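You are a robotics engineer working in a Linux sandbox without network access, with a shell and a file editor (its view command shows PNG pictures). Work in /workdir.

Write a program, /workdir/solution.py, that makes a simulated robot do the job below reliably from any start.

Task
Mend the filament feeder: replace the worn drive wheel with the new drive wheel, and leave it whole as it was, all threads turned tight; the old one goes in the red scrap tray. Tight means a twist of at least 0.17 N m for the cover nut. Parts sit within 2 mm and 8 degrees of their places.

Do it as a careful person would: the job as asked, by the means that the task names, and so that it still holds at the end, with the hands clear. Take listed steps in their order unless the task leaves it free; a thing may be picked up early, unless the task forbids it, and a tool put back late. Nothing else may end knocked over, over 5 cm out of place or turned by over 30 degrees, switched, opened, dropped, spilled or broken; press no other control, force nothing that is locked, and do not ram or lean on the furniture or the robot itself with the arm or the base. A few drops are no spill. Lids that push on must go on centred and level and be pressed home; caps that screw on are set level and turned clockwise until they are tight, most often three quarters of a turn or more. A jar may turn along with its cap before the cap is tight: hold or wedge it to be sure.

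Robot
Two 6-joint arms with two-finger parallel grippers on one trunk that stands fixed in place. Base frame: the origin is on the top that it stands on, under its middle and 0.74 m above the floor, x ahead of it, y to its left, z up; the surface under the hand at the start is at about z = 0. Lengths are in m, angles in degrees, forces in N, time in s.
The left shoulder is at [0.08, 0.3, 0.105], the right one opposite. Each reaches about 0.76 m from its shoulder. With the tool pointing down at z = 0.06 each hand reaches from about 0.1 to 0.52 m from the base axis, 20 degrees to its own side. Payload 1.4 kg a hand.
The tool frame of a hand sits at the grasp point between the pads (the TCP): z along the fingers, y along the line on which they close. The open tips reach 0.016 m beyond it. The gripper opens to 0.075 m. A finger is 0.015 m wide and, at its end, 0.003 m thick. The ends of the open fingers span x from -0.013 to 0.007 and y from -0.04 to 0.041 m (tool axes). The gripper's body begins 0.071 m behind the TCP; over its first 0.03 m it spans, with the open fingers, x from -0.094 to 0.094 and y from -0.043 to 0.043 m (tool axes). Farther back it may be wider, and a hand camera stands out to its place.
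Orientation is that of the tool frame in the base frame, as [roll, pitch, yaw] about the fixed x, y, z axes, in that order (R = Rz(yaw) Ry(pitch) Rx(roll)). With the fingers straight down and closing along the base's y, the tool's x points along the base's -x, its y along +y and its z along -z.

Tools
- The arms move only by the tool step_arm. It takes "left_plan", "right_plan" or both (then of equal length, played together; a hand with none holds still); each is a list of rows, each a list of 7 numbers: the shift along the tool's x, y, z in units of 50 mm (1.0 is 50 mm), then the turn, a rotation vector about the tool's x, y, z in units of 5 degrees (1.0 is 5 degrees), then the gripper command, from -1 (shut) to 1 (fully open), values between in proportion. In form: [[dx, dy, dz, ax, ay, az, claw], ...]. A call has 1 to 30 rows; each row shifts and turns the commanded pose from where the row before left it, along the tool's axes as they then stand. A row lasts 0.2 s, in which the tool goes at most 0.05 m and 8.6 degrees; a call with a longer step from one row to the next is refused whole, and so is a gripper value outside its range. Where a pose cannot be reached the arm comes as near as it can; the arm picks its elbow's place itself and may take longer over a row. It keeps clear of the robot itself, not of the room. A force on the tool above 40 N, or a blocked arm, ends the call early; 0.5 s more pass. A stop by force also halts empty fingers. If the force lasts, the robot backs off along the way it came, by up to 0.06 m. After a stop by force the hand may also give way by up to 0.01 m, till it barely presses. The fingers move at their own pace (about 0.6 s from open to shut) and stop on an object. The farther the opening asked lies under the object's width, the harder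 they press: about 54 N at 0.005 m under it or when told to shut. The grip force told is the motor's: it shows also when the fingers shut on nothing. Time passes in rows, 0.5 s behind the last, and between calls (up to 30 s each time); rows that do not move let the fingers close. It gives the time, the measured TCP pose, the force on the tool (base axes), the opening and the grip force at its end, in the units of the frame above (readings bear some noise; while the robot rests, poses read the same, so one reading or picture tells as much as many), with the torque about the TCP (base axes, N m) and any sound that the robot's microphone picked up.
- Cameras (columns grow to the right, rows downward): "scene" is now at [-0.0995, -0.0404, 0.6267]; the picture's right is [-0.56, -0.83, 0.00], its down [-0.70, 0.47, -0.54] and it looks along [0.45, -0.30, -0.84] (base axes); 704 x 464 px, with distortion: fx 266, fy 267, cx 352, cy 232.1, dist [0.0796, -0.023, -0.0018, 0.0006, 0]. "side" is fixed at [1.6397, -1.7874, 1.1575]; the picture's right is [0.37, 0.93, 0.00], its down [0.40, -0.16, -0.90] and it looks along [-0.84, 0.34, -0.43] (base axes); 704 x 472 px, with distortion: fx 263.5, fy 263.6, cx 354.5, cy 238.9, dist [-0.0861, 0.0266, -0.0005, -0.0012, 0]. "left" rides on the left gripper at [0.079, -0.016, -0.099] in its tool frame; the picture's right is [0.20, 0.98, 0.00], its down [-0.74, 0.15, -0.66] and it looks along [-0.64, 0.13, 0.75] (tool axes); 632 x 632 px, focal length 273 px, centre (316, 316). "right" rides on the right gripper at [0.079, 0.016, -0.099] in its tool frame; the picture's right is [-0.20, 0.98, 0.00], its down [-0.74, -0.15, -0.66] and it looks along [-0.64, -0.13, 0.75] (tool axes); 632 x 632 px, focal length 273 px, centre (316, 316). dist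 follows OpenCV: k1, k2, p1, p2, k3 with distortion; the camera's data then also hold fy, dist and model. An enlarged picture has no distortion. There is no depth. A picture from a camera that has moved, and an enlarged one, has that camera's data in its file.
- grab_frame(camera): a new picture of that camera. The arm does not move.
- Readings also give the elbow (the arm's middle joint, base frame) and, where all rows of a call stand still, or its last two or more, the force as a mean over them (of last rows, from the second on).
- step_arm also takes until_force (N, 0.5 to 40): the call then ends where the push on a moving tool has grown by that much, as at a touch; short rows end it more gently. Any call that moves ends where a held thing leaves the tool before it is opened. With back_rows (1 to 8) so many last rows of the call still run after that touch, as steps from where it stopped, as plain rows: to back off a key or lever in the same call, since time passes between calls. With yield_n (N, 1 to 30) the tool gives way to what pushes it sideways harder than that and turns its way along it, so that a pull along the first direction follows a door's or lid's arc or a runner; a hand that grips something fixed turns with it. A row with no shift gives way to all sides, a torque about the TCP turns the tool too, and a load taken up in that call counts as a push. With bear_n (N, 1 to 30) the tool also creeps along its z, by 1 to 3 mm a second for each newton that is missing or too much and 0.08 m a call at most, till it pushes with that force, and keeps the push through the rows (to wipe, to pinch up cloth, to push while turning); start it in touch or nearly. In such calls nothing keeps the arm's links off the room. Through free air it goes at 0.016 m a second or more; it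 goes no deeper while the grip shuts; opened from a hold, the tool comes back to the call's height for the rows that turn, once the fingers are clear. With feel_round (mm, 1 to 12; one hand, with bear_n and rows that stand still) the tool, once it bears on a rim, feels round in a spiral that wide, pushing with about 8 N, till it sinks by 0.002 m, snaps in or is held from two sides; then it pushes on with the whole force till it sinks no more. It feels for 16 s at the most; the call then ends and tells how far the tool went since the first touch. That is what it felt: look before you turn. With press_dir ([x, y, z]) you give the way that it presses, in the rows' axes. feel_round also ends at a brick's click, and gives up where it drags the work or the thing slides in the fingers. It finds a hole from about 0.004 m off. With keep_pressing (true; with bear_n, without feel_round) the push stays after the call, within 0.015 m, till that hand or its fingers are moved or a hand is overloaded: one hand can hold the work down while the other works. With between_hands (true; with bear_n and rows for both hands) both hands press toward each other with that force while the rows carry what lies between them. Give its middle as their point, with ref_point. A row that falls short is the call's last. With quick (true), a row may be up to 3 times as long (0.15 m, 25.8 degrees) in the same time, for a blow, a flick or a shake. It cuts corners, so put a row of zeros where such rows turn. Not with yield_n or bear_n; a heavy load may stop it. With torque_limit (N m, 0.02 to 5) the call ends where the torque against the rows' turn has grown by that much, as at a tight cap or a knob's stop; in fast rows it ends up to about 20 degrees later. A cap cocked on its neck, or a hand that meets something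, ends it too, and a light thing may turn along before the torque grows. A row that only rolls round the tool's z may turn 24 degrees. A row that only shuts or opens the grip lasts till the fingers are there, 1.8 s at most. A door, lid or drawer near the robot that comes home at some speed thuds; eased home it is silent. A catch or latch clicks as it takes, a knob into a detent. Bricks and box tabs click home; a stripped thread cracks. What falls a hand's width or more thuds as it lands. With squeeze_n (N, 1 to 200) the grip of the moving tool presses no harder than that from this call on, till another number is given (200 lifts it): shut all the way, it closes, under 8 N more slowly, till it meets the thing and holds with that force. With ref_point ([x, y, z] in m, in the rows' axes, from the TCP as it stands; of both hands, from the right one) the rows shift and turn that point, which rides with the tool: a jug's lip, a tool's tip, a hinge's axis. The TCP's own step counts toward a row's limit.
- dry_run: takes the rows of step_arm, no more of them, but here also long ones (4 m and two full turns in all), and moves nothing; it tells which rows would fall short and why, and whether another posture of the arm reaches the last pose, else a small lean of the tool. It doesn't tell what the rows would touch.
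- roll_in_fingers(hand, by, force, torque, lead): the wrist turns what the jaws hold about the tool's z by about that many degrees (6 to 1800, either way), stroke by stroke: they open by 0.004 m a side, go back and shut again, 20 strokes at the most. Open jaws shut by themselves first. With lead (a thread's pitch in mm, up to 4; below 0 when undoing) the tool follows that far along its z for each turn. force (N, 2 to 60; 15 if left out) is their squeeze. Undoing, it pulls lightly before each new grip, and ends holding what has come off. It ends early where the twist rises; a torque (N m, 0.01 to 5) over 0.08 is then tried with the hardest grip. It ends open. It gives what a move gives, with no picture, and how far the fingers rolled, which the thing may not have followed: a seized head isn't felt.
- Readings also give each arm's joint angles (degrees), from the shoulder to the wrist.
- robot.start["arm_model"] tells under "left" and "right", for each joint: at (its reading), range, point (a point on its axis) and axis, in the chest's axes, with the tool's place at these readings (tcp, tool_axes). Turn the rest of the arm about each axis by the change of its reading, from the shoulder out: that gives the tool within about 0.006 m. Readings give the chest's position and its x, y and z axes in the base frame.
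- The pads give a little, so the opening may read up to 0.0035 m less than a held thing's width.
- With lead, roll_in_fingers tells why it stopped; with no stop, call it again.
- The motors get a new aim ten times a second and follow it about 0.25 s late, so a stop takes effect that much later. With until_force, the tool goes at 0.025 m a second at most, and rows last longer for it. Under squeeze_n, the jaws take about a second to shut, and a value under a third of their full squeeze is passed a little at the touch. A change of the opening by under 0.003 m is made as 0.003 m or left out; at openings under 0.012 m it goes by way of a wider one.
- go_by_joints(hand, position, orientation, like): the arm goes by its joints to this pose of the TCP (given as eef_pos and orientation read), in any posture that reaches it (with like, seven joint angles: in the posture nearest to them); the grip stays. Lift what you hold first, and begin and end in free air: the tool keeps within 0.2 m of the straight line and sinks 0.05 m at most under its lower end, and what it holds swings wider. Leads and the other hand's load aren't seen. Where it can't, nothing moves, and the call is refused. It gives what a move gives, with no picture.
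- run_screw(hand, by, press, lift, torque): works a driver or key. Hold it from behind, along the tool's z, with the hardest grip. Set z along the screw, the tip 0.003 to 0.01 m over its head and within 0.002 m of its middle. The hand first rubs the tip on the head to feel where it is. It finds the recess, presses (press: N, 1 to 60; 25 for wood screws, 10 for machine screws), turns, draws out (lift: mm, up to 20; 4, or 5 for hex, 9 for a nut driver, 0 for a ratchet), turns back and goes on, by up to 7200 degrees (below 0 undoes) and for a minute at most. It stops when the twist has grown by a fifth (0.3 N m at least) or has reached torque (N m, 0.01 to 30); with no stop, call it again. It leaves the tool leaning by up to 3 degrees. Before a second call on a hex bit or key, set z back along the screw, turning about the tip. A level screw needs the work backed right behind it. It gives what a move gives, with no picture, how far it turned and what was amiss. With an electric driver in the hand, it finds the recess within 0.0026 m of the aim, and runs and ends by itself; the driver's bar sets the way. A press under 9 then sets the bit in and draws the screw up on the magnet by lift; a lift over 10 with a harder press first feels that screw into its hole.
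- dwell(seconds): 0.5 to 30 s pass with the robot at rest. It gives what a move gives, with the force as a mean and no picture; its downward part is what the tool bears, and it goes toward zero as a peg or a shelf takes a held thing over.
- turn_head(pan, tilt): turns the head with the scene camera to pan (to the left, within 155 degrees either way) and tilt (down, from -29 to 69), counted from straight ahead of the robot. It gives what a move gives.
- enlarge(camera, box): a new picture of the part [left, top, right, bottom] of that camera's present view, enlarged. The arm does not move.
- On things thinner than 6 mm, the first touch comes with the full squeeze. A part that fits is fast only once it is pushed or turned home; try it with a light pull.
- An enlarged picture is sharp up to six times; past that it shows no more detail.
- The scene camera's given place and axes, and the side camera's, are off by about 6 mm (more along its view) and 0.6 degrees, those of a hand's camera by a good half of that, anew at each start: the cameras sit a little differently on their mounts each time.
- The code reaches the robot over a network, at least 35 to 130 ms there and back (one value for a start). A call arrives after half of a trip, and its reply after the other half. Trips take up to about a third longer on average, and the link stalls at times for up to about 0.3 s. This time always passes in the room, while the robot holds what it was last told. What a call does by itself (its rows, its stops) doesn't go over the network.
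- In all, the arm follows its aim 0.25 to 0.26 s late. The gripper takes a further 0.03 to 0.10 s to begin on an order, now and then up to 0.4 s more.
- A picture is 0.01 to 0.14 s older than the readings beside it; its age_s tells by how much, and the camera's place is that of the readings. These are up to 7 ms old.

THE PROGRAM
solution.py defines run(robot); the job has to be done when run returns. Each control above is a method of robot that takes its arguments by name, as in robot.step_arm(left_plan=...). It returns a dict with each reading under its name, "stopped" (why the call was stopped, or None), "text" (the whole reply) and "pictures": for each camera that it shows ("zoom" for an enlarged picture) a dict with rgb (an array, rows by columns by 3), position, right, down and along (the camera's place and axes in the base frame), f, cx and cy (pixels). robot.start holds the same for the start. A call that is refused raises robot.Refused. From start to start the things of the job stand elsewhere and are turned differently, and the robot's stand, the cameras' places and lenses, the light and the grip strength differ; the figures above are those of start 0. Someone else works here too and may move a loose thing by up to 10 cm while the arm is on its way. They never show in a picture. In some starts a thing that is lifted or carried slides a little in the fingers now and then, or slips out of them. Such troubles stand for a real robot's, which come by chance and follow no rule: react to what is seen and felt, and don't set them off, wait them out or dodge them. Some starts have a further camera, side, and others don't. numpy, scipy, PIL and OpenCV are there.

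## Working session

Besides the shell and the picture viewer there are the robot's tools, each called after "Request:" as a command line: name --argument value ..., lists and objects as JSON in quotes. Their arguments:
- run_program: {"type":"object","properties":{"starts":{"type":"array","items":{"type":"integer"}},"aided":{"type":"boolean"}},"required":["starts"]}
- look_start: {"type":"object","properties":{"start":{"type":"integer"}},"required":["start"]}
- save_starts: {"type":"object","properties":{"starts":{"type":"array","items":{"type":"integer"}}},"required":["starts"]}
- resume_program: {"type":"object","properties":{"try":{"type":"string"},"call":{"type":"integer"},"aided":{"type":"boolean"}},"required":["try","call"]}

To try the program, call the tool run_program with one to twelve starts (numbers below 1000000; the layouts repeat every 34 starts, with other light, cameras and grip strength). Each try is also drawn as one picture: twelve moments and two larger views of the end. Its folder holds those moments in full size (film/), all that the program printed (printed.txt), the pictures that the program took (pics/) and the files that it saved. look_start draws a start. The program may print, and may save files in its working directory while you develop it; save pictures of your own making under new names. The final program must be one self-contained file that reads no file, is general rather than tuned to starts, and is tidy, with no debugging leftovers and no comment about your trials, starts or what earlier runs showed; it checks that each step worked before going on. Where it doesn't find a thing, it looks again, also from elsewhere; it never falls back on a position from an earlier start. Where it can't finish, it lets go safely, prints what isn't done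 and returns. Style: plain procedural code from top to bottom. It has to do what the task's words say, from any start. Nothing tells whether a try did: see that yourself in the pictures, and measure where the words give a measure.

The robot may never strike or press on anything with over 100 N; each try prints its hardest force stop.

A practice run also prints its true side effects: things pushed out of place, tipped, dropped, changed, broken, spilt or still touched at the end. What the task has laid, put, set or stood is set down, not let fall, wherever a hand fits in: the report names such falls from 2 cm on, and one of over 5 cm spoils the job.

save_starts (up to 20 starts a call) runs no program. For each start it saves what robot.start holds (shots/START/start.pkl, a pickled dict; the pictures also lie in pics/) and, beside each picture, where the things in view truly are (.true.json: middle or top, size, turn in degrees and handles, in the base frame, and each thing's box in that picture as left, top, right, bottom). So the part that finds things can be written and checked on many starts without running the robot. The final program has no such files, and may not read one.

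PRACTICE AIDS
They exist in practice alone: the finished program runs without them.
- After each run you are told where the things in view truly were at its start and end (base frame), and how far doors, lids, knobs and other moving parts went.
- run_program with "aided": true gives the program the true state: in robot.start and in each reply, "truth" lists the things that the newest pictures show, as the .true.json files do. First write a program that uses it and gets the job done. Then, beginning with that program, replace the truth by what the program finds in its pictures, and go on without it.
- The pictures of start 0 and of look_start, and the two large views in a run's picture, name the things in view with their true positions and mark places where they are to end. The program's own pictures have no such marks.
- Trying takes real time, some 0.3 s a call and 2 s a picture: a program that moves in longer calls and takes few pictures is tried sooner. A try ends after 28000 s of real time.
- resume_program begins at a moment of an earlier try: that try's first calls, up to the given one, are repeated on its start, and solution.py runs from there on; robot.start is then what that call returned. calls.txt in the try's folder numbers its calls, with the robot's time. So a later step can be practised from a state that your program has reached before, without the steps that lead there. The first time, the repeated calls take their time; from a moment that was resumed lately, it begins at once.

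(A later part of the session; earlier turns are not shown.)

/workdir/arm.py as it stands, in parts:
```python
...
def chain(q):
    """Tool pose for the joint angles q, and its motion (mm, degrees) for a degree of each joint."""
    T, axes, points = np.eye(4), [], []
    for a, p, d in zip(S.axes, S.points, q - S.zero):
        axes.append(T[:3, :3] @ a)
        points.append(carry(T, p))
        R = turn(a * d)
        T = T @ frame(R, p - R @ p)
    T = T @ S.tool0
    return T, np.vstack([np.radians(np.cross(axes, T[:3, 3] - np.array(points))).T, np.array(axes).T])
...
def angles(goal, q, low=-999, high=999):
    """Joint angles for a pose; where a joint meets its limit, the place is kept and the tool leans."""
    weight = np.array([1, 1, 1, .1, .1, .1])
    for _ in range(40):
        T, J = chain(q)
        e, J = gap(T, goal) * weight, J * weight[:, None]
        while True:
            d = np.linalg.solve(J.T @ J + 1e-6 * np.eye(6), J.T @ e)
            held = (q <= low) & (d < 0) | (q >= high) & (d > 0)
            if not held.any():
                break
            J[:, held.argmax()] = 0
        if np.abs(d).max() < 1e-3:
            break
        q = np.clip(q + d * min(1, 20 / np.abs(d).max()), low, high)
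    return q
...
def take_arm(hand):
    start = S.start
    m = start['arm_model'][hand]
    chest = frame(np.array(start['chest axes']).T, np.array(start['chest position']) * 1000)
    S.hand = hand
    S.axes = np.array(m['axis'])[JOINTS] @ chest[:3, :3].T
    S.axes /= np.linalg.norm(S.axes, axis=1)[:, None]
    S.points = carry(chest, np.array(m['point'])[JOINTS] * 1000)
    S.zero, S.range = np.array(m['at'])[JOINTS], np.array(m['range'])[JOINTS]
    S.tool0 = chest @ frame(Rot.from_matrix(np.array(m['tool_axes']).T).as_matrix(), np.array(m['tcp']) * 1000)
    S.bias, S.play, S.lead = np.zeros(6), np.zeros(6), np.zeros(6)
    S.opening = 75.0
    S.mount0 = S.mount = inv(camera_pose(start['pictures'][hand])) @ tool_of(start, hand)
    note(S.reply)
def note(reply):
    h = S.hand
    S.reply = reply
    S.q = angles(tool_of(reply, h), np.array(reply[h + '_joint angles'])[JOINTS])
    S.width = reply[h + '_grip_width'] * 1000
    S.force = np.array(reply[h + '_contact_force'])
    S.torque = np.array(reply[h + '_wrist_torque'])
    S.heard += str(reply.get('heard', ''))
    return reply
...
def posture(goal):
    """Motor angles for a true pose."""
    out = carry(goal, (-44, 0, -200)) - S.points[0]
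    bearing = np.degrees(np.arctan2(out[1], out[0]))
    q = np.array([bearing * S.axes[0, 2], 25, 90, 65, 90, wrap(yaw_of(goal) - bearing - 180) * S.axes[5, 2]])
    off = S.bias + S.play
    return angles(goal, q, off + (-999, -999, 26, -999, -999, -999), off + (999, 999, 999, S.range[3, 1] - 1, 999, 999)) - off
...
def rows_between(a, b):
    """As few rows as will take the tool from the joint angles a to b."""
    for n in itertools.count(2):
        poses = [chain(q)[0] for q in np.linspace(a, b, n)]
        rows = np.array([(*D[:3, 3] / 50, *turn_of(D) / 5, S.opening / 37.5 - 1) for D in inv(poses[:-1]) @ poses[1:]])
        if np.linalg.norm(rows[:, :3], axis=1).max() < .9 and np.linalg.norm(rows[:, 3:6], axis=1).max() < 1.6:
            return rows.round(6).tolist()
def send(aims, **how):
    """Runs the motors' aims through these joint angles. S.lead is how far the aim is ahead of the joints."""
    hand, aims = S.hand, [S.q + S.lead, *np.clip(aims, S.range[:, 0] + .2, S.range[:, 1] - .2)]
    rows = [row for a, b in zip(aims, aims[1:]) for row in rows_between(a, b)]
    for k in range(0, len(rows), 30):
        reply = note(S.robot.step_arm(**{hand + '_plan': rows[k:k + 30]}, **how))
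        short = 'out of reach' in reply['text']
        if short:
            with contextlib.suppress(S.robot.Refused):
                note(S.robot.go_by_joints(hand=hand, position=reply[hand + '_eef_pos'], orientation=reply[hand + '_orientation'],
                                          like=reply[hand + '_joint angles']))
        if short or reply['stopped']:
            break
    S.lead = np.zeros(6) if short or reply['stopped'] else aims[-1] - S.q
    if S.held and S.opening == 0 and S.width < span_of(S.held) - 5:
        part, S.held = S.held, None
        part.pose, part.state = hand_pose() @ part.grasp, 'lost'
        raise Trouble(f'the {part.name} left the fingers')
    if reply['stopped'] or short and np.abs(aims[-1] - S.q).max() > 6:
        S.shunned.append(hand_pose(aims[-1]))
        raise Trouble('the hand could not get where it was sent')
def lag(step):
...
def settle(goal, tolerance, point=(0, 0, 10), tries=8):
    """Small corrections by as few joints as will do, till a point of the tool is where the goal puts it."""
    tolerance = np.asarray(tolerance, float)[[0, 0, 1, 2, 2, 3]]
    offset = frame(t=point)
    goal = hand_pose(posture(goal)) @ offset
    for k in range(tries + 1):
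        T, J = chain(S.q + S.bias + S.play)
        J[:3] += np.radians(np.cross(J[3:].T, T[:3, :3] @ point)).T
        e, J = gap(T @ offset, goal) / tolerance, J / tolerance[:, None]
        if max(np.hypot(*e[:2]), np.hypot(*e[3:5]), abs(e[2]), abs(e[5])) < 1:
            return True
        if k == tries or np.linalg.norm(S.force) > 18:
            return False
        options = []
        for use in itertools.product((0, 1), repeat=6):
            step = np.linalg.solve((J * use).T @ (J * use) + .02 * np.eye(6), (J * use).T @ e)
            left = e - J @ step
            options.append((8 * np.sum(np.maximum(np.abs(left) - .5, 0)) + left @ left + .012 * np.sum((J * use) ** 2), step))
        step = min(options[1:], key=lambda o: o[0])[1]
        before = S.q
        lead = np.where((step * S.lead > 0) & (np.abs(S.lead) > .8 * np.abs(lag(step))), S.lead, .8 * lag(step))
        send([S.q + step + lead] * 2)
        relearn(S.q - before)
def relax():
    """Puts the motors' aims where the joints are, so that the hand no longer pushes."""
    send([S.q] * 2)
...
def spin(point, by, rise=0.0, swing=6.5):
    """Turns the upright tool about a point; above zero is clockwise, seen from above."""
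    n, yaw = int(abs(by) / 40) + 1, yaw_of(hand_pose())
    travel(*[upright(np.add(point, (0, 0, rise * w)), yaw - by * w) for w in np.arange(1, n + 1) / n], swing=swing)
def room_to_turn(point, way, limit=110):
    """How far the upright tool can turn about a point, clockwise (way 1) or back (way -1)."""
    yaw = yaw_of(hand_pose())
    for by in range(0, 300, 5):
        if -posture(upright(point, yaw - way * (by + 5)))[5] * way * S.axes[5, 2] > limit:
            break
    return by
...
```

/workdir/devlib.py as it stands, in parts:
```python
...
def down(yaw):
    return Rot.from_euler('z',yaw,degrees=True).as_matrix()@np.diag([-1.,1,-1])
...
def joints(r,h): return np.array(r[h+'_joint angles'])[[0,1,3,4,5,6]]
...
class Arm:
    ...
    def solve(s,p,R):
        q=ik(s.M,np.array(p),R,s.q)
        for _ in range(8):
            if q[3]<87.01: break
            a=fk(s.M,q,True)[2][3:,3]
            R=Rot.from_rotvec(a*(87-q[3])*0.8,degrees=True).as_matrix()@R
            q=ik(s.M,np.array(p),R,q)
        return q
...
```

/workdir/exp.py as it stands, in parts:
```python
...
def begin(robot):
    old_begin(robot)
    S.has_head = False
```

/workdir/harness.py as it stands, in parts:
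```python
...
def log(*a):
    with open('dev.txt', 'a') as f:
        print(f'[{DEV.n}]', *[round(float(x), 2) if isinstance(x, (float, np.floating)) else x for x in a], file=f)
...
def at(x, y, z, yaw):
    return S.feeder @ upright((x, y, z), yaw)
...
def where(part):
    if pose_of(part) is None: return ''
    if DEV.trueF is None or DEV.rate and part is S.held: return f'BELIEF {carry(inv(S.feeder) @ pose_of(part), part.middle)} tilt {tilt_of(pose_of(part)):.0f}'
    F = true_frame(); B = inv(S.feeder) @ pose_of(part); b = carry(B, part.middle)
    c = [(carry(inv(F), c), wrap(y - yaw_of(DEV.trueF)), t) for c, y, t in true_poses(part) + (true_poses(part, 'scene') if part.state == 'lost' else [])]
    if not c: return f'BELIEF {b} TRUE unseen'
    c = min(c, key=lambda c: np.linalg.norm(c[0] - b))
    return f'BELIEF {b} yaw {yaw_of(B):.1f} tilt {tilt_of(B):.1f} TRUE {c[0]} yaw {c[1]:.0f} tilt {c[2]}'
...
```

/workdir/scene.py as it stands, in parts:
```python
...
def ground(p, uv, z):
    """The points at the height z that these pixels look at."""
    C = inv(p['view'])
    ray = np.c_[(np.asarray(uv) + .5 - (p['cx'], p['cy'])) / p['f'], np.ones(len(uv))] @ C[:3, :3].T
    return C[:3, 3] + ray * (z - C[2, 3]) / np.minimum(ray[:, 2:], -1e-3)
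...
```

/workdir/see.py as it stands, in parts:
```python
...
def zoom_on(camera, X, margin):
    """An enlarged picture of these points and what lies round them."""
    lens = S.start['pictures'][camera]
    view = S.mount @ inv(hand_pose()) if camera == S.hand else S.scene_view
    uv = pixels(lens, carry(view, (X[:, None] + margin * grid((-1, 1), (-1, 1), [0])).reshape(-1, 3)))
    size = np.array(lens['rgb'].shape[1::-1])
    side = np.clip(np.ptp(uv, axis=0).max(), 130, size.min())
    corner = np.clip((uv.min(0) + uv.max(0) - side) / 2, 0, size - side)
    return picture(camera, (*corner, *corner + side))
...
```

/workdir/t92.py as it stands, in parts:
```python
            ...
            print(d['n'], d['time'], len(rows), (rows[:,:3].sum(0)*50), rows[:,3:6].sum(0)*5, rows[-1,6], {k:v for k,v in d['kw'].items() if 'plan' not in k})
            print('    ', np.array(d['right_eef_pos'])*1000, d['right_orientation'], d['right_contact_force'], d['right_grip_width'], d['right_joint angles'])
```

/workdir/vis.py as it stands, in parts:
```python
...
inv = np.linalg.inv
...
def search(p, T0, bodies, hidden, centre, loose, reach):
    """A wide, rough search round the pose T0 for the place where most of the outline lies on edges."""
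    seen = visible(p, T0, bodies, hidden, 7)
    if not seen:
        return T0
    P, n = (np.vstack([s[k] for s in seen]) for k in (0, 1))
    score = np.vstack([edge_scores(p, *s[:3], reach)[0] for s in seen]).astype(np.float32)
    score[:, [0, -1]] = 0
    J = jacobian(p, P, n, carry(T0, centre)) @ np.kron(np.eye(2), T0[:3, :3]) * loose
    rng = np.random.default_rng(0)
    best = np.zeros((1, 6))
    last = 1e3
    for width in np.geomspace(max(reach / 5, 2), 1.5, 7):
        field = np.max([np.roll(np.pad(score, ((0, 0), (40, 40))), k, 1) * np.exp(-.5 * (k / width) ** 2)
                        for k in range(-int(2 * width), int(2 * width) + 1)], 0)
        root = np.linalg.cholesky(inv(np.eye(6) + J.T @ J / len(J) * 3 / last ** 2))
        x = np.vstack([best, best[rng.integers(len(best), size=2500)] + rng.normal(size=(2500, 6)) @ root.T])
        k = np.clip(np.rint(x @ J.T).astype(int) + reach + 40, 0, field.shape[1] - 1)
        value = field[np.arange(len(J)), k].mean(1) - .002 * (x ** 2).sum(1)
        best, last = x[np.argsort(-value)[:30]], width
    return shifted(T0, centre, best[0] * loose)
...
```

```bash
mkdir -p /workdir/fin && cd /workdir/fin && cat > 1.py <<'E'
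"""Mends the filament feeder with one arm.

The knob, both cover nuts, the cover and the bearing come off and are laid on the bench, and the worn wheel goes in the
scrap tray. Then the new wheel and the other parts go back on, and the nuts are turned tight. Every part is found and
checked in pictures, and the feeder's outline tells where the hand truly is.

Lengths are in mm and angles in degrees. A pose is a 4 x 4 matrix, in the base frame unless it says otherwise.
"""
import contextlib
import itertools
from types import SimpleNamespace

import cv2
import numpy as np
from numpy.linalg import inv, norm
from scipy.spatial.transform import Rotation

S = SimpleNamespace()  # all that is known about the robot and the things; begin() fills it


class Trouble(Exception):
    """A step went wrong and may be tried again."""


class Hopeless(Exception):
    """The job cannot be finished."""


# ---------------------------------------------------------------- Poses and shapes

RIM = 144  # points on a rim


def frame(R=None, t=(0, 0, 0)):
    T = np.eye(4)
    if R is not None:
        T[:3, :3] = R
    T[:3, 3] = t
    return T


def turn(v):
    """The matrix of a rotation vector."""
    return cv2.Rodrigues(np.radians(np.asarray(v, float)))[0]


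def turn_of(R):
    return Rotation.from_matrix(R[:3, :3]).as_rotvec(degrees=True)


def flat(x, y, z=0.0, yaw=0.0):
    return frame(turn([0, 0, yaw]), (x, y, z))


def upright(point, yaw):
    """The pose with the fingers straight down and the tool's x (the camera's side) at this yaw."""
    return frame(turn([0, 0, yaw]) @ np.diag([1.0, -1, -1]), point)


def raised(T, by):
    return flat(0, 0, by) @ T


def shifted(T, centre, x):
    """The pose T, shifted by x[:3] and turned by x[3:] about a point, all in its own axes."""
    return T @ frame(t=centre + x[:3]) @ frame(turn(x[3:])) @ frame(t=-np.asarray(centre, float))


def carry(T, X):
    return np.asarray(X, float) @ T[:3, :3].T + T[:3, 3]


def gap(T, goal):
    """The shift and the turn that lead from one pose to another."""
    return np.r_[goal[:3, 3] - T[:3, 3], turn_of(goal[:3, :3] @ T[:3, :3].T)]


def yaw_of(T):
    return np.degrees(np.arctan2(T[1, 0], T[0, 0]))


def tilt_of(T):
    return np.degrees(np.arccos(np.clip(T[2, 2], -1, 1)))


def heading_of(v):
    return np.degrees(np.arctan2(v[1], v[0]))


def wrap(a):
    return (a + 180) % 360 - 180


def ramp(x, a, b):
    """Runs from 0 at a to 1 at b."""
    return np.clip((x - a) / (b - a), 0, 1)


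def grid(xs, ys, zs):
    return np.array(list(itertools.product(xs, ys, zs)), float)


def border(hx, hy, z):
    """Points along the four sides of a level rectangle."""
    return np.vstack([grid(np.linspace(-.8, .8, 7) * hx, (-hy, hy), [z]),
                      grid((-hx, hx), np.linspace(-.8, .8, 5) * hy, [z])])


def slab(hx, hy, cut, z0, z1, bevel=0.0, at=(0, 0)):
    """The corners of a plate with these half sides, its corners cut off and its edges bevelled."""
    out = []
    for b, z in ((bevel, z0), (0, z0 + bevel), (0, z1 - bevel), (bevel, z1)):
        for sx in (1, -1):
            for sy in (1, -1):
                out += [(at[0] + sx * (hx - b), at[1] + sy * (hy - cut - .41 * b), z),
                        (at[0] + sx * (hx - cut - .41 * b), at[1] + sy * (hy - b), z)]
    return np.array(out, float)


def drum(r, z0, z1, bevel=0.0, at=(0, 0), n=48):
    """The corners of an upright, bevelled cylinder: four rings of n points, the lowest first."""
    a = np.arange(n) * 2 * np.pi / n
    return np.vstack([np.c_[at[0] + (r - b) * np.cos(a), at[1] + (r - b) * np.sin(a), np.full(n, z)]
                      for b, z in ((bevel, z0), (0, z0 + bevel), (0, z1 - bevel), (bevel, z1))])


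def rim(r, z, lobes=0, depth=0.0):
    """A level ring of points, round or knurled."""
    a = np.arange(RIM) * 2 * np.pi / RIM
    r = r - depth * np.abs(np.sin(a * lobes / 2)) ** 1.6
    return np.c_[r * np.cos(a), r * np.sin(a), np.full(RIM, z)]


def fingers(width):
    """Convex bodies of the gripper in the tool's frame: the palm, the fingers' two roots and their two blades."""
    shape = ((16.2, -3.5, 4.8, .15, 2), (14.7, -7.1, 6.3, .15, 2.8), (-13, -29.3, 6.3, .4, 7.9), (-66, -74, 7, 1, 30))
    rings = [[[(x, s * (width / 2 + y), z) for x, y in ((x0, inset), (x1, inset), (x1, thick), (x0, thick / 2))]
              for z, x0, x1, inset, thick in shape] for s in (1, -1)]
    palm = [(x, y, z) for x in (-75, 12) for y in (-55, 55) for z in (-64, -160)]
    return [np.array(X, float) for X in [palm] + [r[2] + r[3] for r in rings] + [r[0] + r[1] + r[2] for r in rings]]


# ---------------------------------------------------------------- The things of the job

# The feeder's frame stands on the bench under its shaft, with x along the cover. Its two ends are not told apart, so
# the idler, the spring and the guides (GEAR) are allowed for at both.
HEART = np.array([0, 0, 80.0])
PINS = [drum(4, 42, 91, n=8)] + [drum(r, 42, z, at=(x, 0), n=8) for x in (-46, 46) for r, z in ((3, 86.3), (5.3, 70))]
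GEAR = [X * (end, end, 1) for end in (1, -1)
        for X in (slab(24, 8, 0, 42, 53, at=(40, -21)), slab(4, 9, 0, 42, 56, at=(15, -27)),
                  slab(4, 9, 0, 42, 56, at=(15, 27)), drum(10, 42, 58, at=(26.5, 0), n=8))]
FRAME = [(X, None) for X in PINS + GEAR] + [(slab(58, 31.15, 8, 40.6, 42.1, .7), 'red'),
                                            (slab(24, 24, 0, 7, 36), None),
                                            (slab(75, 55, .5, 2.4, 7.2, .5), 'grey')]

# Marks are points of a thing with the colour that they show. The leaflet's page leans back on an easel.
EASEL = frame(turn([62, 0, 0]))
FEEDER_MARKS = [('blue', grid((0, -8, 8), (0, -8, 8), [97])),
                ('orange', grid((-42, -32, -22, 22, 32, 42), (-17, 17), [79])),
                ('grey', border(70, 50, 7)),
                ('bench', border(83, 63, 0))]
TRAY_MARKS = [('red', np.vstack([grid([0], [0], [3]), border(50, 32, 3)])),
              ('red', border(71, 51, 30)),
              ('bench', border(92, 72, 18))]
LEAFLET_MARKS = [(colour, carry(EASEL, [(x, y, 0) for y, xs in rows.items() for x in xs])) for colour, rows in (
    ('vivid', {64: (138, 160, 180), 76: (-53,), 92: (42,), 130: (-12,), 210: (-150, -53), 222: (155,)}),
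    ('paper', {90: (-115, -85, -18, 92), 125: (-165, -60, 25, 75), 250: (-160, -70, 30)}),
    ('paper', {16: (-200, -120, 15, 50, 85, 125, 165, 200)}))
] + [('bench', grid(range(-200, 201, 40), (-14, -40), [0]))]


def make_part(name, kind, width, height, seat, entry, bite, colour, model, lobes=0, under=None):
    """A part's frame stands in the middle of its underside.

    It goes onto its pin at the height entry, and on the feeder the fingers reach down over it by bite. model is its
    outline from above, under that from below where the two differ. A sided part fits only one way up. Its state is
    'fitted' (on its pin, rise above its seat), 'loose' (at pose) or 'lost' (last known at pose). grasp is its pose in
    the tool's frame, and over turns it upside down.
    """
    body = slab(58, 22, 9, 0, 9) if kind == 'cover' else drum(width / 2 + .3, 0, height, n=16)
    return SimpleNamespace(name=name, kind=kind, width=width, height=height, seat=flat(*seat), entry=entry, bite=bite,
                           colour=colour, model=model, lobes=lobes, under=under, body=body,
                           middle=np.array([0, 0, height / 2]), over=frame(turn([0, 180, 0]), (0, 0, height)),
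                           sided=False, state='fitted', pose=None, grasp=None, rise=0.0, found_at=-np.inf)


def list_parts():
    nut = [(rim(3.35, 12), 'any'), (rim(12.08, 11.7, 18, .6), 'any'), (drum(12, 3, 12), None),
           (rim(12.18, .3, 18, .6), 'any')]
    knob = [(drum(15, 2, 12), None), (rim(17, 15, 8, 1.8), 'blue'), (drum(17, 6, 15), None),
            (rim(17, .6, 8, 1.8), 'blue')]
    cover = [(slab(58, 22.1, 9, 0, 9, 1), 'orange')]
    bearing = [(rim(6.45, 9), 'any'), (rim(11.28, 9), 'blue'), (drum(14.1, 0, 9, .6), 'any')]
    wheel = [(rim(4.35, 18), 'any'), (rim(15.05, 17.6), 'any'), (drum(15, 3, 18), None), (rim(15.05, .4), 'any')]
    socket = [(drum(8.4, 18, 18, n=6), 'any')] + wheel[1:]
    S.knob = make_part('feed knob', 'knob', 32, 16, (0, 0, 81), 91, 13, 'blue', knob, 8)
    S.nuts = [make_part('cover nut', 'nut', 24, 12, (x, 0, 79), 86.3, 9.5, 'any', nut, 18) for x in (-46, 46)]
    S.cover = make_part('cover', 'cover', 44, 9, (0, 0, 70), 91, 8.5, 'orange', cover)
    S.bearing = make_part('bearing', 'bearing', 28, 9, (0, 0, 60), 91, 7.5, 'blue', bearing)
    S.worn = make_part('worn wheel', 'wheel', 30, 18, (0, 0, 42), 91, 8, 'any', wheel, 0, socket)
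    S.new = make_part('new wheel', 'wheel', 30, 18, (0, 0, 42), 91, 7, 'brass', wheel, 0, socket)
    S.new.state = 'lost'
    S.new.sided = S.knob.sided = True
    S.parts = [S.knob, *S.nuts, S.cover, S.bearing, S.worn, S.new]


def pose_of(part):
    if part is S.held:
        return hand_pose() @ part.grasp
    return S.feeder @ part.seat if part.state == 'fitted' else part.pose


def height_of(part):
    """The height of the part's underside above the bench."""
    return carry(inv(S.feeder) @ pose_of(part), part.middle)[2] - part.height / 2


def off_centre(part):
    return np.hypot(*(inv(S.feeder @ part.seat) @ pose_of(part))[:2, 3])


def skew_of(part):
    """How far the held part's axis is turned from the tool's."""
    return 180 - tilt_of(part.grasp)


def by_its_faces(part):
    return abs(part.grasp[1, 2]) > .7


def span_of(part):
    """The part's width between the fingers."""
    return part.height if by_its_faces(part) else part.width


E
cat > 2.py <<'E'
# ---------------------------------------------------------------- Moving the arm

JOINTS = [0, 1, 3, 4, 5, 6]  # the six of the seven joint readings that move
LAG_UP = np.array([.35, .95, .70, .60, .62, .50])  # how far friction holds each joint behind its aim, either way
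LAG_DOWN = np.array([.35, 1.10, 1.00, .65, .62, .50])


def chain(q):
    """Tool pose for the joint angles q, and its motion (mm, degrees) for a degree of each joint."""
    T, axes, points = np.eye(4), [], []
    for a, p, d in zip(S.axes, S.points, q - S.zero):
        axes.append(T[:3, :3] @ a)
        points.append(carry(T, p))
        R = turn(a * d)
        T = T @ frame(R, p - R @ p)
    T = T @ S.tool0
    return T, np.vstack([np.radians(np.cross(axes, T[:3, 3] - np.array(points))).T, np.array(axes).T])


def angles(goal, q, low=-999, high=999):
    """Joint angles for a pose; where a joint meets its limit, the place is kept and the tool leans."""
    weight = np.array([1, 1, 1, .1, .1, .1])
    for _ in range(40):
        T, J = chain(q)
        e, J = gap(T, goal) * weight, J * weight[:, None]
        while True:
            d = np.linalg.solve(J.T @ J + 1e-6 * np.eye(6), J.T @ e)
            held = (q <= low) & (d < 0) | (q >= high) & (d > 0)
            if not held.any():
                break
            J[:, held.argmax()] = 0
        if np.abs(d).max() < 1e-3:
            break
        q = np.clip(q + d * min(1, 20 / np.abs(d).max()), low, high)
    return q


def tool_of(reply, hand):
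    R = Rotation.from_euler('xyz', reply[hand + '_orientation'], degrees=True).as_matrix()
    return frame(R, np.array(reply[hand + '_eef_pos']) * 1000)


def take_arm(hand):
    """Makes this arm the working one.

    S.bias and S.play are what its joints truly differ from their readings, for good and just now. S.lead is how far
    the motors' aims are ahead of the joints. S.mount is the tool's pose in the frame of the hand's camera.
    """
    start = S.start
    m = start['arm_model'][hand]
    chest = frame(np.array(start['chest axes']).T, np.array(start['chest position']) * 1000)
    S.hand = hand
    S.axes = np.array(m['axis'])[JOINTS] @ chest[:3, :3].T
    S.axes /= norm(S.axes, axis=1)[:, None]
    S.points = carry(chest, np.array(m['point'])[JOINTS] * 1000)
    S.zero, S.range = np.array(m['at'])[JOINTS], np.array(m['range'])[JOINTS]
    S.tool0 = chest @ frame(Rotation.from_matrix(np.array(m['tool_axes']).T).as_matrix(), np.array(m['tcp']) * 1000)
    S.bias, S.play, S.lead = np.zeros(6), np.zeros(6), np.zeros(6)
    S.opening = 75.0
    S.mount0 = S.mount = inv(camera_pose(start['pictures'][hand])) @ tool_of(start, hand)
    note(S.reply)


def note(reply):
    """Keeps the readings of a reply."""
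    h = S.hand
    S.reply = reply
    S.q = angles(tool_of(reply, h), np.array(reply[h + '_joint angles'])[JOINTS])
    S.width = reply[h + '_grip_width'] * 1000
    S.force = np.array(reply[h + '_contact_force'])
    S.torque = np.array(reply[h + '_wrist_torque'])
    S.heard += str(reply.get('heard', ''))
    return reply


def hand_pose(q=None):
    """The tool's true pose for these motor angles, or for the present ones."""
    return chain((S.q if q is None else q) + S.bias + S.play)[0]


def eye_of(T):
    """The place of the hand's camera when the tool has this pose."""
    return (T @ inv(S.mount))[:3, 3]


def posture(goal):
    """Motor angles for a true pose."""
    heading = heading_of(carry(goal, (-44, 0, -200)) - S.points[0])
    q = np.array([heading * S.axes[0, 2], 25, 90, 65, 90, wrap(yaw_of(goal) - heading - 180) * S.axes[5, 2]])
    off = S.bias + S.play
    low, high = (-999, -999, 26, -999, -999, -999), (999, 999, 999, S.range[3, 1] - 1, 999, 999)
    return angles(goal, q, off + low, off + high) - off


def rows_between(a, b):
    """As few rows as will take the tool from the joint angles a to b."""
    for n in itertools.count(2):
        poses = [chain(q)[0] for q in np.linspace(a, b, n)]
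        rows = np.array([(*D[:3, 3] / 50, *turn_of(D) / 5, S.opening / 37.5 - 1) for D in inv(poses[:-1]) @ poses[1:]])
        if norm(rows[:, :3], axis=1).max() < .9 and norm(rows[:, 3:6], axis=1).max() < 1.6:
            return rows.round(6).tolist()


def send(aims, **how):
    """Runs the motors' aims through these joint angles; raises Trouble if the arm is stopped or loses what it holds."""
    hand, aims = S.hand, [S.q + S.lead, *np.clip(aims, S.range[:, 0] + .2, S.range[:, 1] - .2)]
    rows = [row for a, b in zip(aims, aims[1:]) for row in rows_between(a, b)]
    for k in range(0, len(rows), 30):
        reply = note(S.robot.step_arm(**{hand + '_plan': rows[k:k + 30]}, **how))
        short = 'out of reach' in reply['text']
        if short:
            # A move to where the arm already is brings the commanded pose back to the measured one.
            with contextlib.suppress(S.robot.Refused):
                note(S.robot.go_by_joints(hand=hand, position=reply[hand + '_eef_pos'],
                                          orientation=reply[hand + '_orientation'], like=reply[hand + '_joint angles']))
        if short or reply['stopped']:
            break
    S.lead = np.zeros(6) if short or reply['stopped'] else aims[-1] - S.q
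    if S.held and S.opening == 0 and S.width < span_of(S.held) - 5:
        part, S.held = S.held, None
        part.pose, part.state = hand_pose() @ part.grasp, 'lost'
        raise Trouble(f'the {part.name} left the fingers')
    if reply['stopped'] or short and np.abs(aims[-1] - S.q).max() > 6:
        S.shunned.append(hand_pose(aims[-1]))
        raise Trouble('the hand could not get where it was sent')


def lag(step):
    """How far the aims must lead the joints for this step to be made."""
    return np.where(step > 0, LAG_UP, -LAG_DOWN) * ramp(np.abs(step), .02, .08)


def travel(*goals, pace=20.0, swing=6.5):
    """Straight lines through the poses, by pace mm and swing degrees a row, with the joints' friction allowed for."""
    path = [S.q]
    for goal in goals:
        a, b = path[-1], posture(goal)
        A, B = hand_pose(a), hand_pose(b)
        turned = abs(b - a)[0] + abs(b - a)[5] + abs(np.sum((b - a)[1:4]))
        n = int(max(norm(gap(A, B)[:3]) / pace, turned / swing)) + 1
        for w in np.arange(1, n + 1) / n:
            q = a + w * (b - a)
            path.append(posture(frame(hand_pose(q)[:3, :3], A[:3, 3] + w * (B - A)[:3, 3])))
    aims = [b + lag(b - a) for a, b in zip(path, path[1:])]
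    send([S.q + lag(path[1] - S.q) * .8] + aims + aims[-1:])


def settle(goal, tolerance, point=(0, 0, 10), tries=8):
    """Small corrections by as few joints as will do, till a point of the tool is where the goal puts it.

    The tolerance is given across, in height, in lean and in yaw. Tells whether it was met.
    """
    tolerance = np.asarray(tolerance, float)[[0, 0, 1, 2, 2, 3]]
    offset = frame(t=point)
    goal = hand_pose(posture(goal)) @ offset
    for k in range(tries + 1):
        T, J = chain(S.q + S.bias + S.play)
        J[:3] += np.radians(np.cross(J[3:].T, T[:3, :3] @ point)).T
        e, J = gap(T @ offset, goal) / tolerance, J / tolerance[:, None]
        if max(np.hypot(*e[:2]), np.hypot(*e[3:5]), abs(e[2]), abs(e[5])) < 1:
            return True
        if k == tries or norm(S.force) > 18:
            return False
        options = []
        for use in itertools.product((0, 1), repeat=6):
            step = np.linalg.solve((J * use).T @ (J * use) + .02 * np.eye(6), (J * use).T @ e)
            left = e - J @ step
            cost = 8 * np.sum(np.maximum(np.abs(left) - .5, 0)) + left @ left + .012 * np.sum((J * use) ** 2)
            options.append((cost, step))
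        step = min(options[1:], key=lambda o: o[0])[1]
        before = S.q
        lead = np.where((step * S.lead > 0) & (np.abs(S.lead) > .8 * np.abs(lag(step))), S.lead, .8 * lag(step))
        send([S.q + step + lead] * 2)
        # A joint that has just moved trails its aim by its lag.
        moved = S.q - before
        sure = .5 * ramp(np.abs(moved), .1, .5)
        S.lead = np.clip((1 - sure) * S.lead + sure * lag(moved), -1.5 * LAG_DOWN, 1.5 * LAG_UP)


def relax():
    """Puts the motors' aims where the joints are, so that the hand no longer pushes."""
    send([S.q] * 2)


def grip(opening, **how):
    S.opening = opening
    send([S.q + S.lead], **how)


def spin(point, by, rise=0.0, swing=6.5):
    """Turns the upright tool about a point; above zero is clockwise, seen from above."""
    n, yaw = int(abs(by) / 40) + 1, yaw_of(hand_pose())
    travel(*[upright(np.add(point, (0, 0, rise * w)), yaw - by * w) for w in np.arange(1, n + 1) / n], swing=swing)


def room_to_turn(point, way, limit=110):
    """How far the upright tool can turn about a point, clockwise (way 1) or back (way -1)."""
    yaw = yaw_of(hand_pose())
    for by in range(0, 300, 5):
        if -posture(upright(point, yaw - way * (by + 5)))[5] * way * S.axes[5, 2] > limit:
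            break
    return by


E
cat > 3.py <<'E'
# ---------------------------------------------------------------- Pictures and colours

BENCH = (118, 135, 147)  # the bench top's colour in plain light
WHOLE, WIDE, NEAR, CLOSE = (0, 0, 632, 632), (86, 0, 546, 460), (146, 50, 486, 390), (216, 180, 416, 380)


def camera_pose(p):
    U, _, V = np.linalg.svd(np.c_[p['right'], p['down'], p['along']])
    return frame(U @ V, np.asarray(p['position']) * 1000)


def pixels(p, X):
    """Where points, given in the camera's frame, show in the picture p."""
    z = np.maximum(X[..., 2], 5.0)
    return np.stack([p['f'] * X[..., 0] / z + p['cx'] - .5, p['f'] * X[..., 1] / z + p['cy'] - .5], -1)


def ground(p, uv, z):
    """The points at the height z that these pixels look at."""
    C = inv(p['view'])
    ray = np.c_[(np.asarray(uv) + .5 - (p['cx'], p['cy'])) / p['f'], np.ones(len(uv))] @ C[:3, :3].T
    return C[:3, 3] + ray * (z - C[2, 3]) / np.minimum(ray[:, 2:], -1e-3)


def sample(p, image, X, outside=0.0):
    """The image's values at these points; those that are hidden or out of view get the value outside."""
    u, v = np.moveaxis(np.rint(pixels(p, carry(p['view'], X))).astype(int), -1, 0)
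    i, j = np.clip(v, 0, image.shape[0] - 1), np.clip(u, 0, image.shape[1] - 1)
    return np.where((i == v) & (j == u) & (p['hidden'][i, j] == 0), image[i, j], outside)


def paint(mask, p, X, grow):
    """Marks the pixels that a convex body, given in the camera's frame, covers."""
    hull = cv2.convexHull(np.clip(pixels(p, X), -2e4, 2e4).round().astype(np.int32))
    cv2.fillConvexPoly(mask, hull, 1)
    if grow:
        cv2.polylines(mask, [hull], True, 1, int(2 * grow + 1))


def likeness(rgb, colour):
    """From 0 to 1, how well pixels show the named colour; 'any' suits them all."""
    r, g, b = np.moveaxis(np.asarray(rgb, np.float32), -1, 0)
    top = np.maximum(np.maximum(r, g), b) + 6
    warm, hue = (r - b) / top, (g - b) / np.maximum(r - b, 1)
    if colour == 'orange':
        return ramp(warm, .25, .45) * ramp(hue, .13, .24) * ramp(hue, .62, .52)
    if colour == 'red':
        return ramp(warm, .2, .4) * ramp(hue, .24, .13)
    if colour == 'brass':
        return ramp(warm, .12, .35) * ramp(hue, .5, .6)
    if colour == 'blue':
        return ramp((b - g) / top, .2, .32)
    if colour == 'dark':
        return ramp(np.abs(warm), .35, .15) * ramp(top, 150, 90)
    if colour == 'grey':
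        return ramp(np.abs(warm), .3, .1)
    if colour == 'bench':
        return ramp(warm, -.06, -.12) * ramp((b - g) / top, .24, .17)
    if colour == 'paper':
        return ramp(warm, -.06, 0) * ramp(warm, .3, .2) * ramp(top, 70, 110)
    if colour == 'vivid':
        return ramp(np.abs(warm), .35, .55)
    return np.full(r.shape, .6)


def shade(p, colour):
    """The likeness of the whole picture to a colour."""
    if colour not in p:
        p[colour] = likeness(p['soft'], colour)
    return p[colour]


def tint_of(p, X):
    """Gains for red, green and blue that give the bench top, the bluest large thing at these points, its own colour."""
    rgb = np.array([sample(p, p['soft'][..., k], X, np.nan) for k in range(3)]).T + 2
    rgb = np.vstack([rgb[np.isfinite(rgb[:, 0])], BENCH])
    blue = np.log(rgb[:, 2] / rgb[:, 0])
    rgb = rgb[np.abs(blue - np.sort(blue)[len(blue) * 5 // 6]) < .1]
    tint = np.log(BENCH) - np.median(np.log(rgb / rgb.mean(1)[:, None]), 0)
    return np.exp(np.clip(tint - tint.mean(), -.2, .2)).astype(np.float32)


def hide_arm(p, hand):
    """Masks an arm in a picture of the scene camera."""
    cube, tool = grid((-1, 1), (-1, 1), (-1, 1)), tool_of(S.reply, hand)
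    shoulder, elbow, wrist = S.shoulders[hand], np.array(S.reply[hand + '_elbow']) * 1000, carry(tool, (-44, 0, -240))
    for a, b in ((shoulder * (1, 1, 0), shoulder), (shoulder, elbow), (elbow + (0, 0, 50), wrist),
                 (wrist, carry(tool, (-35, 0, -90)))):
        paint(p['hidden'], p, carry(p['view'], np.vstack([a + 36 * cube, b + 36 * cube])), 0)
    for X in fingers(S.reply[hand + '_grip_width'] * 1000):
        paint(p['hidden'], p, carry(p['view'] @ tool, X), p['f'] / 100)


def picture(camera, box):
    """A new picture, with 'soft' (smoothed, without colour cast), 'view' (base to camera) and 'hidden' (a mask)."""
    p = dict(S.robot.enlarge(camera=camera, box=[int(v) for v in box])['pictures']['zoom'])
    p['soft'] = cv2.GaussianBlur(p['rgb'].astype(np.float32), (0, 0), .8)
    p['hidden'] = np.zeros(p['rgb'].shape[:2], np.uint8)
    if camera == 'scene':
        p['view'] = S.scene_view = inv(camera_pose(p))
        for hand in ('left', 'right'):
            hide_arm(p, hand)
        around = grid(range(100, 400, 10), range(-250, 250, 10), [0])
    else:
        p['view'], p['width'] = S.mount @ inv(hand_pose()), S.width
        for X in fingers(S.width):
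            paint(p['hidden'], p, carry(S.mount, X), p['f'] / 110)
        paint(p['hidden'], p, grid((-55, 55), (45, 150), [100]), 0)
        around = hand_pose()[:3, 3] * (1, 1, 0) + grid(range(-160, 161, 10), range(-160, 161, 10), [0])
    if camera not in S.tint:
        S.tint[camera] = tint_of(p, around)
    p['soft'] *= S.tint[camera]
    return p


def snap(box):
    return picture(S.hand, box)


def overview():
    height, width = S.start['pictures']['scene']['rgb'].shape[:2]
    return picture('scene', (0, 0, width, height))


def zoom_on(camera, X, margin):
    """An enlarged picture of these points and what lies round them."""
    lens = S.start['pictures'][camera]
    view = S.mount @ inv(hand_pose()) if camera == S.hand else S.scene_view
    uv = pixels(lens, carry(view, (X[:, None] + margin * grid((-1, 1), (-1, 1), [0])).reshape(-1, 3)))
    size = np.array(lens['rgb'].shape[1::-1])
    side = np.clip(np.ptp(uv, axis=0).max(), 130, size.min())
    corner = np.clip((uv.min(0) + uv.max(0) - side) / 2, 0, size - side)
    return picture(camera, (*corner, *corner + side))


def match(pictures, marks, period):
    """The pose on the bench at which a thing's marks best show their colours, and how well they do."""
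    plan = np.moveaxis(np.mgrid[-200:1000:4, -900:900:4, 0:1], 0, -1)[:, :, 0]
    maps = {}
    for colour, z in {(colour, z) for colour, X in marks for z in X[:, 2]}:
        seen = [sample(p, shade(p, colour), plan + (0, 0, z), np.nan) for p in pictures]
        maps[colour, z] = np.float32((np.nansum(seen, 0) + .02) / (np.isfinite(seen).sum(0) + .05))
    best = None, 0
    for yaw in range(0, period, 3):
        R = turn([0, 0, yaw])
        score = np.prod([sum(np.roll(maps[colour, x[2]], np.rint(R[:2] @ x / -4).astype(int), (0, 1)) for x in X)
                         / len(X) for colour, X in marks], 0)
        score = cv2.blur(score, (3, 3)) ** (1 / len(marks))
        if score.max() > best[1]:
            best = frame(R, plan.reshape(-1, 3)[score.argmax()]), score.max()
    return best


# ---------------------------------------------------------------- Fitting outlines

def outline(p, X, spacing):
    """Points along the outline of a convex body or a rim (camera frame), with outward normals in the picture."""
    uv = pixels(p, X)
    i = np.arange(RIM) if len(X) == RIM else cv2.convexHull(uv.astype(np.float32), returnPoints=False)[:, 0]
    j = np.roll(i, -1)
    side = uv[j] - uv[i]
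    length = norm(side, axis=1) + 1e-9
    ends = np.cumsum(length)
    s = np.arange(spacing / 2, ends[-1], max(spacing, ends[-1] / 1500))
    k = np.searchsorted(ends, s)
    w = 1 - (ends[k] - s) / length[k]
    za, zb = np.maximum(X[i[k], 2], 5), np.maximum(X[j[k], 2], 5)
    w = (w * za / (w * za + (1 - w) * zb))[:, None]
    P = X[i[k]] * (1 - w) + X[j[k]] * w
    n = np.c_[side[k, 1], -side[k, 0]] / length[k, None]
    n *= np.sign(np.sum(n * (pixels(p, P) - uv[i].mean(0)), 1))[:, None]
    return P, n


def visible(p, T, bodies, hidden, spacing=5.0):
    """The outlines in view. Bodies come nearest first, as (corners, colour); those without a colour only hide."""
    mask = hidden.copy()
    H, W = mask.shape
    out = []
    for X, colour in bodies:
        X = carry(T, X)
        if colour:
            P, n = outline(p, X, spacing)
            uv = pixels(p, P).round().astype(int)
            ok = (uv.min(1) > 4) & (uv[:, 0] < W - 5) & (uv[:, 1] < H - 5) & (P[:, 2] > 20)
            ok[ok] = mask[uv[ok, 1], uv[ok, 0]] == 0
            if ok.any():
                out.append((P[ok], n[ok], colour))
        paint(mask, p, X, 3)
    return out


def edge_scores(p, P, n, colour, reach):
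    """Along each normal, up to reach pixels either way: how surely the body's edge lies there, and just where."""
    d = np.arange(-reach - 4, reach + 5, dtype=np.float32)
    g = pixels(p, P)[:, None] + n[:, None] * d[None, :, None]
    along = np.c_[-n[:, 1], n[:, 0]][:, None]
    line = np.mean([cv2.remap(p['soft'], (g + k * along).astype(np.float32), None, cv2.INTER_LINEAR,
                              borderMode=cv2.BORDER_REPLICATE) for k in (-1.5, 0, 1.5)], 0)
    step = norm(line[:, 2:] - line[:, :-2], axis=2)
    a, b, c = step[:, 2:-4], step[:, 3:-3], step[:, 4:-2]
    like = likeness(line, colour)
    inside, outside = like[:, 1:-7], like[:, 7:-1]
    if colour == 'dark':
        outside = outside * ramp(line[:, 7:-1].sum(2) / (line[:, 1:-7].sum(2) + 9), 1.6, 1)
    level = b / (norm(line[:, 4:-4], axis=2) + 40)
    score = level / (level + .1) * (.1 + inside) * (1.15 - outside) * ((b >= a) & (b > c)) * (b > 4)
    return score, d[4:-4] + np.clip(.5 * (a - c) / np.minimum(a - 2 * b + c, -1e-6), -.5, .5)


def find_edges(p, P, n, colour, reach):
    """For each point of an outline, the distance in pixels to the likeliest edge, and that edge's score."""
    score, d = edge_scores(p, P, n, colour, reach)
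    k = (score * np.exp(-.5 * (d / (reach * .8)) ** 2)).argmax(1)
    r = np.arange(len(k))
    return d[r, k], score[r, k]


def jacobian(p, P, n, centre):
    """How many pixels each point moves along its normal as the body shifts, and turns about a centre."""
    z = P[:, 2]
    G = p['f'] / z[:, None] * np.c_[n, -(n[:, 0] * P[:, 0] + n[:, 1] * P[:, 1]) / z]
    return np.c_[G, np.radians(np.cross(P - centre, G))]


def search(p, T0, bodies, hidden, centre, loose, reach):
    """A wide, rough search round the pose T0 for the place where most of the outline lies on edges."""
    seen = visible(p, T0, bodies, hidden, 7)
    if not seen:
        return T0
    P, n = (np.vstack([s[k] for s in seen]) for k in (0, 1))
    score = np.vstack([edge_scores(p, *s, reach)[0] for s in seen]).astype(np.float32)
    score[:, [0, -1]] = 0
    J = jacobian(p, P, n, carry(T0, centre)) @ np.kron(np.eye(2), T0[:3, :3]) * loose
    rng = np.random.default_rng(0)
    best = np.zeros((1, 6))
    last = 1e3
    for width in np.geomspace(max(reach / 5, 2), 1.5, 7):
        field = np.max([np.roll(np.pad(score, ((0, 0), (40, 40))), k, 1) * np.exp(-.5 * (k / width) ** 2)
                        for k in range(-int(2 * width), int(2 * width) + 1)], 0)
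        root = np.linalg.cholesky(inv(np.eye(6) + J.T @ J / len(J) * 3 / last ** 2))
        x = np.vstack([best, best[rng.integers(len(best), size=2500)] + rng.normal(size=(2500, 6)) @ root.T])
        k = np.clip(np.rint(x @ J.T).astype(int) + reach + 40, 0, field.shape[1] - 1)
        value = field[np.arange(len(J)), k].mean(1) - .002 * (x ** 2).sum(1)
        best, last = x[np.argsort(-value)[:30]], width
    return shifted(T0, centre, best[0] * loose)


def fit(p, T0, bodies, hidden, centre, loose, reaches, T):
    """Moves the pose T of a thing (camera frame) till its outline lies on edges.

    T0 is the pose expected and loose its spread, in the thing's axes. Also gives the share and the count of outline
    points that lie on edges, the shift and turn x from T0, and H, the weight that the picture gives to x.
    """
    D = inv(T0) @ T
    x = np.r_[carry(D, centre) - centre, turn_of(D)]
    prior = np.diag(1 / np.asarray(loose, float) ** 2)
    B = np.kron(np.eye(2), T0[:3, :3])
    for reach in reaches:
        seen = visible(p, T, bodies, hidden)
        if not seen:
            return T0, dict(share=0, count=0)
        P, n = (np.vstack([s[k] for s in seen]) for k in (0, 1))
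        off, score = np.hstack([find_edges(p, *s, reach) for s in seen])
        J = jacobian(p, P, n, carry(T, centre)) @ B
        dx = np.zeros(6)
        for scale in np.geomspace(reach * .7, max(.7, reach * .15), 8):
            w = np.minimum(score, .5) / (1 + ((off - J @ dx) / scale) ** 2) ** 2
            H = J.T @ (J * w[:, None]) + prior
            dx = np.linalg.solve(H, J.T @ (w * off) - prior @ x)
        x += dx
        T = shifted(T0, centre, x)
    good = (np.abs(off - J @ dx) < np.maximum(1.5, .2 * p['f'] / P[:, 2])) & (score > .08)
    return T, dict(share=good.mean(), count=good.sum(), x=x, H=H - prior)


E
cat > 4.py <<'E'
# ---------------------------------------------------------------- Measuring the hand, the feeder and the parts

PLAY = np.array([.17, .08, .08, .15, .12, .25])  # spread of each joint's backlash
MOUNT = np.array([3.5, 3, 3.5, .4, .4, .4])  # spread of the seat of a hand's camera


def see_fingers(p):
    """Fits the fingers' outline, which tells how the camera sits on the hand."""
    bodies = [(X, 'dark' if k > 2 else None) for k, X in enumerate(fingers(p['width']))]
    eye, clear = inv(S.mount0)[:3, 3], np.zeros_like(p['hidden'])
    T = search(p, search(p, S.mount0, bodies, clear, eye, MOUNT, 36), bodies, clear, eye, MOUNT, 12)
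    T, info = fit(p, S.mount0, bodies, clear, eye, MOUNT, (5, 3, 3), T)
    if info['share'] > .85:
        S.finger_views.append(info)
        S.mount = T


def play_motion(q):
    """How the hand moves at the feeder's heart, in the feeder's axes, for a degree of each joint."""
    T, J = chain(q + S.bias)
    J[:3] += np.radians(np.cross(J[3:].T, carry(S.feeder, HEART) - T[:3, 3])).T
    return np.kron(np.eye(2), S.feeder[:3, :3].T) @ J


def misfit(x, weights):
    """What the views leave unexplained for joint offsets x[:6], a camera seat x[6:12] and a feeder place x[12:]."""
    mount, feeder = shifted(S.mount0, inv(S.mount0)[:3, 3], x[6:12]), S.feeder0 @ flat(*x[12:])
    out = [x / np.r_[[2] * 6, MOUNT, 10, 10, 1, 3]]
    out += [np.linalg.cholesky(v['H'] + 1e-6 * np.eye(6)).T @ (x[6:12] - v['x']) / np.sqrt(len(S.finger_views))
            for v in S.finger_views]
    for (q, T, _), W in zip(S.views, weights):
        D = inv(mount @ inv(chain(q + x[:6])[0]) @ feeder) @ T
        out.append(W @ np.r_[carry(D, HEART) - HEART, turn_of(D)])
    return np.hstack(out)


def calibrate():
    """Finds the joint offsets, the camera's seat and the feeder's place that best explain all views so far."""
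    weights = []
    for q, _, H in S.views:
        J = play_motion(q) * PLAY
        weights.append(inv(np.linalg.cholesky(inv(H / 4 + 1e-4 * np.eye(6)) + J @ J.T)))
    x = S.calibration
    for _ in range(3):
        r = misfit(x, weights)
        J = np.array([(misfit(x + d, weights) - r) / .01 for d in .01 * np.eye(16)]).T
        x = x - np.linalg.lstsq(J, r, rcond=None)[0]
    S.calibration, S.bias, S.play = x, x[:6], np.zeros(6)
    S.mount, S.feeder = shifted(S.mount0, inv(S.mount0)[:3, 3], x[6:12]), S.feeder0 @ flat(*x[12:])


def take_up_play(T, H):
    """Finds the backlash that explains where the feeder was just seen."""
    S.play = np.zeros(6)
    D = inv(S.mount @ inv(hand_pose()) @ S.feeder) @ T
    J = play_motion(S.q)
    off = np.r_[carry(D, HEART) - HEART, turn_of(D)]
    S.play = -np.linalg.solve(J.T @ H @ J + np.diag(.5 / PLAY ** 2), J.T @ H @ off)


def see_feeder(p, rough=False, learn=False):
    """Fits the feeder's outline, which tells where the hand truly is; a poor fit changes nothing."""
    bodies = [(carry(inv(S.feeder) @ pose_of(q), q.body), None) for q in S.parts
              if q is S.held or q.state != 'lost' and q is not S.cover]
    if S.cover is not S.held and S.cover.state != 'lost':
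        bodies.append((carry(inv(S.feeder) @ pose_of(S.cover), S.cover.model[0][0]),
                       'orange' if S.cover.state == 'fitted' else None))
    bodies += FRAME
    guess = T = S.mount @ inv(hand_pose()) @ S.feeder
    loose = np.array([10, 10, 8, 3.5, 3.5, 4]) if rough else np.array([2, 2, 2, .5, .5, .6])
    for reach in (70, 40, 16) if rough else (20,):
        T = search(p, T, bodies, p['hidden'], HEART, loose, reach)
    T, info = fit(p, guess, bodies, p['hidden'], HEART, loose, (6, 4, 3), T)
    if info['share'] > .65 and info['count'] > 60:
        if learn:
            S.views.append((S.q, T, info['H']))
            calibrate()
        take_up_play(T, info['H'])


def see_part(p, part, guess, loose, hidden=None):
    """The part's pose near a guess, and the share of its outline that is seen there."""
    hidden = p['hidden'] if hidden is None else hidden
    guess, loose = p['view'] @ guess, np.array(loose, float)
    from_below = guess[:3, 2] @ carry(guess, part.middle) > 0
    over, model = (part.over, part.under or part.model) if from_below else (np.eye(4), part.model)
    lobes = 6 if from_below and part.kind == 'wheel' else part.lobes
    if part.kind != 'cover':
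        loose[5] = 45 / lobes if lobes else .01
    best = guess @ over, dict(share=0, count=0)
    for phase in np.array([0, 1, -1, 2, -2]) * 72 / lobes if lobes else [0]:
        start = T = guess @ over @ flat(0, 0, 0, phase)
        widest = int(3 * max(*loose[:3], loose[5] * (part.kind == 'cover')) * p['f'] / max(guess[2, 3], 50)) + 4
        for reach in (min(widest, 160), 24) if widest > 36 else (widest,):
            T = search(p, T, model, hidden, part.middle, loose, reach)
        T, info = fit(p, start, model, hidden, part.middle, loose, (5, 4, 3), T)
        if info['count'] > 25 and info['share'] > best[1]['share']:
            best = T, info
    return inv(p['view']) @ best[0] @ over, best[1]['share']


def see_held():
    """Measures how the part sits in the fingers."""
    part = S.held
    p = snap(NEAR if part.kind == 'cover' else CLOSE)
    for loose, least in (((.8, .8, .8, 1.2, 1.2, 1), .8), ((3, 3, 3, 6, 6, 1), .6)):
        pose, share = see_part(p, part, pose_of(part), loose)
        if share > least:
            part.grasp = inv(hand_pose()) @ pose
            break


def fit_on_pin(p, part, foot, level):
    """The share of the part's outline that is seen on its pin near this level, and the level that fits best."""
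    hidden = p['hidden'].copy()
    for X in PINS:
        top = (level + part.height) * (part.kind == 'cover' or abs(X[:, 0].mean() - part.seat[0, 3]) < 1)
        if X[:, 2].max() > max(top, level):
            paint(hidden, p, carry(p['view'] @ S.feeder, np.maximum(X, (-99, -99, max(top, level)))), 4)
    pose, share = see_part(p, part, raised(foot, level), (.6, .6, 1.2, 1, 1, .5), hidden)
    return share, pose[2, 3] - foot[2, 3]


def level_of(part):
    """The height of the part's underside on its shaft or studs as the hand's camera sees it; None if it isn't there."""
    see_feeder(snap(NEAR))
    foot = S.feeder @ flat(*part.seat[:2, 3])
    p = zoom_on(S.hand, carry(foot, np.vstack([part.body + (0, 0, z) for z in (part.seat[2, 3], part.entry)])), 8)
    _, level = max(fit_on_pin(p, part, foot, level) for level in np.arange(part.seat[2, 3], part.entry, 3))
    share, level = fit_on_pin(p, part, foot, level)
    return level if share > .62 else None


E
```

```text
(no output)
```

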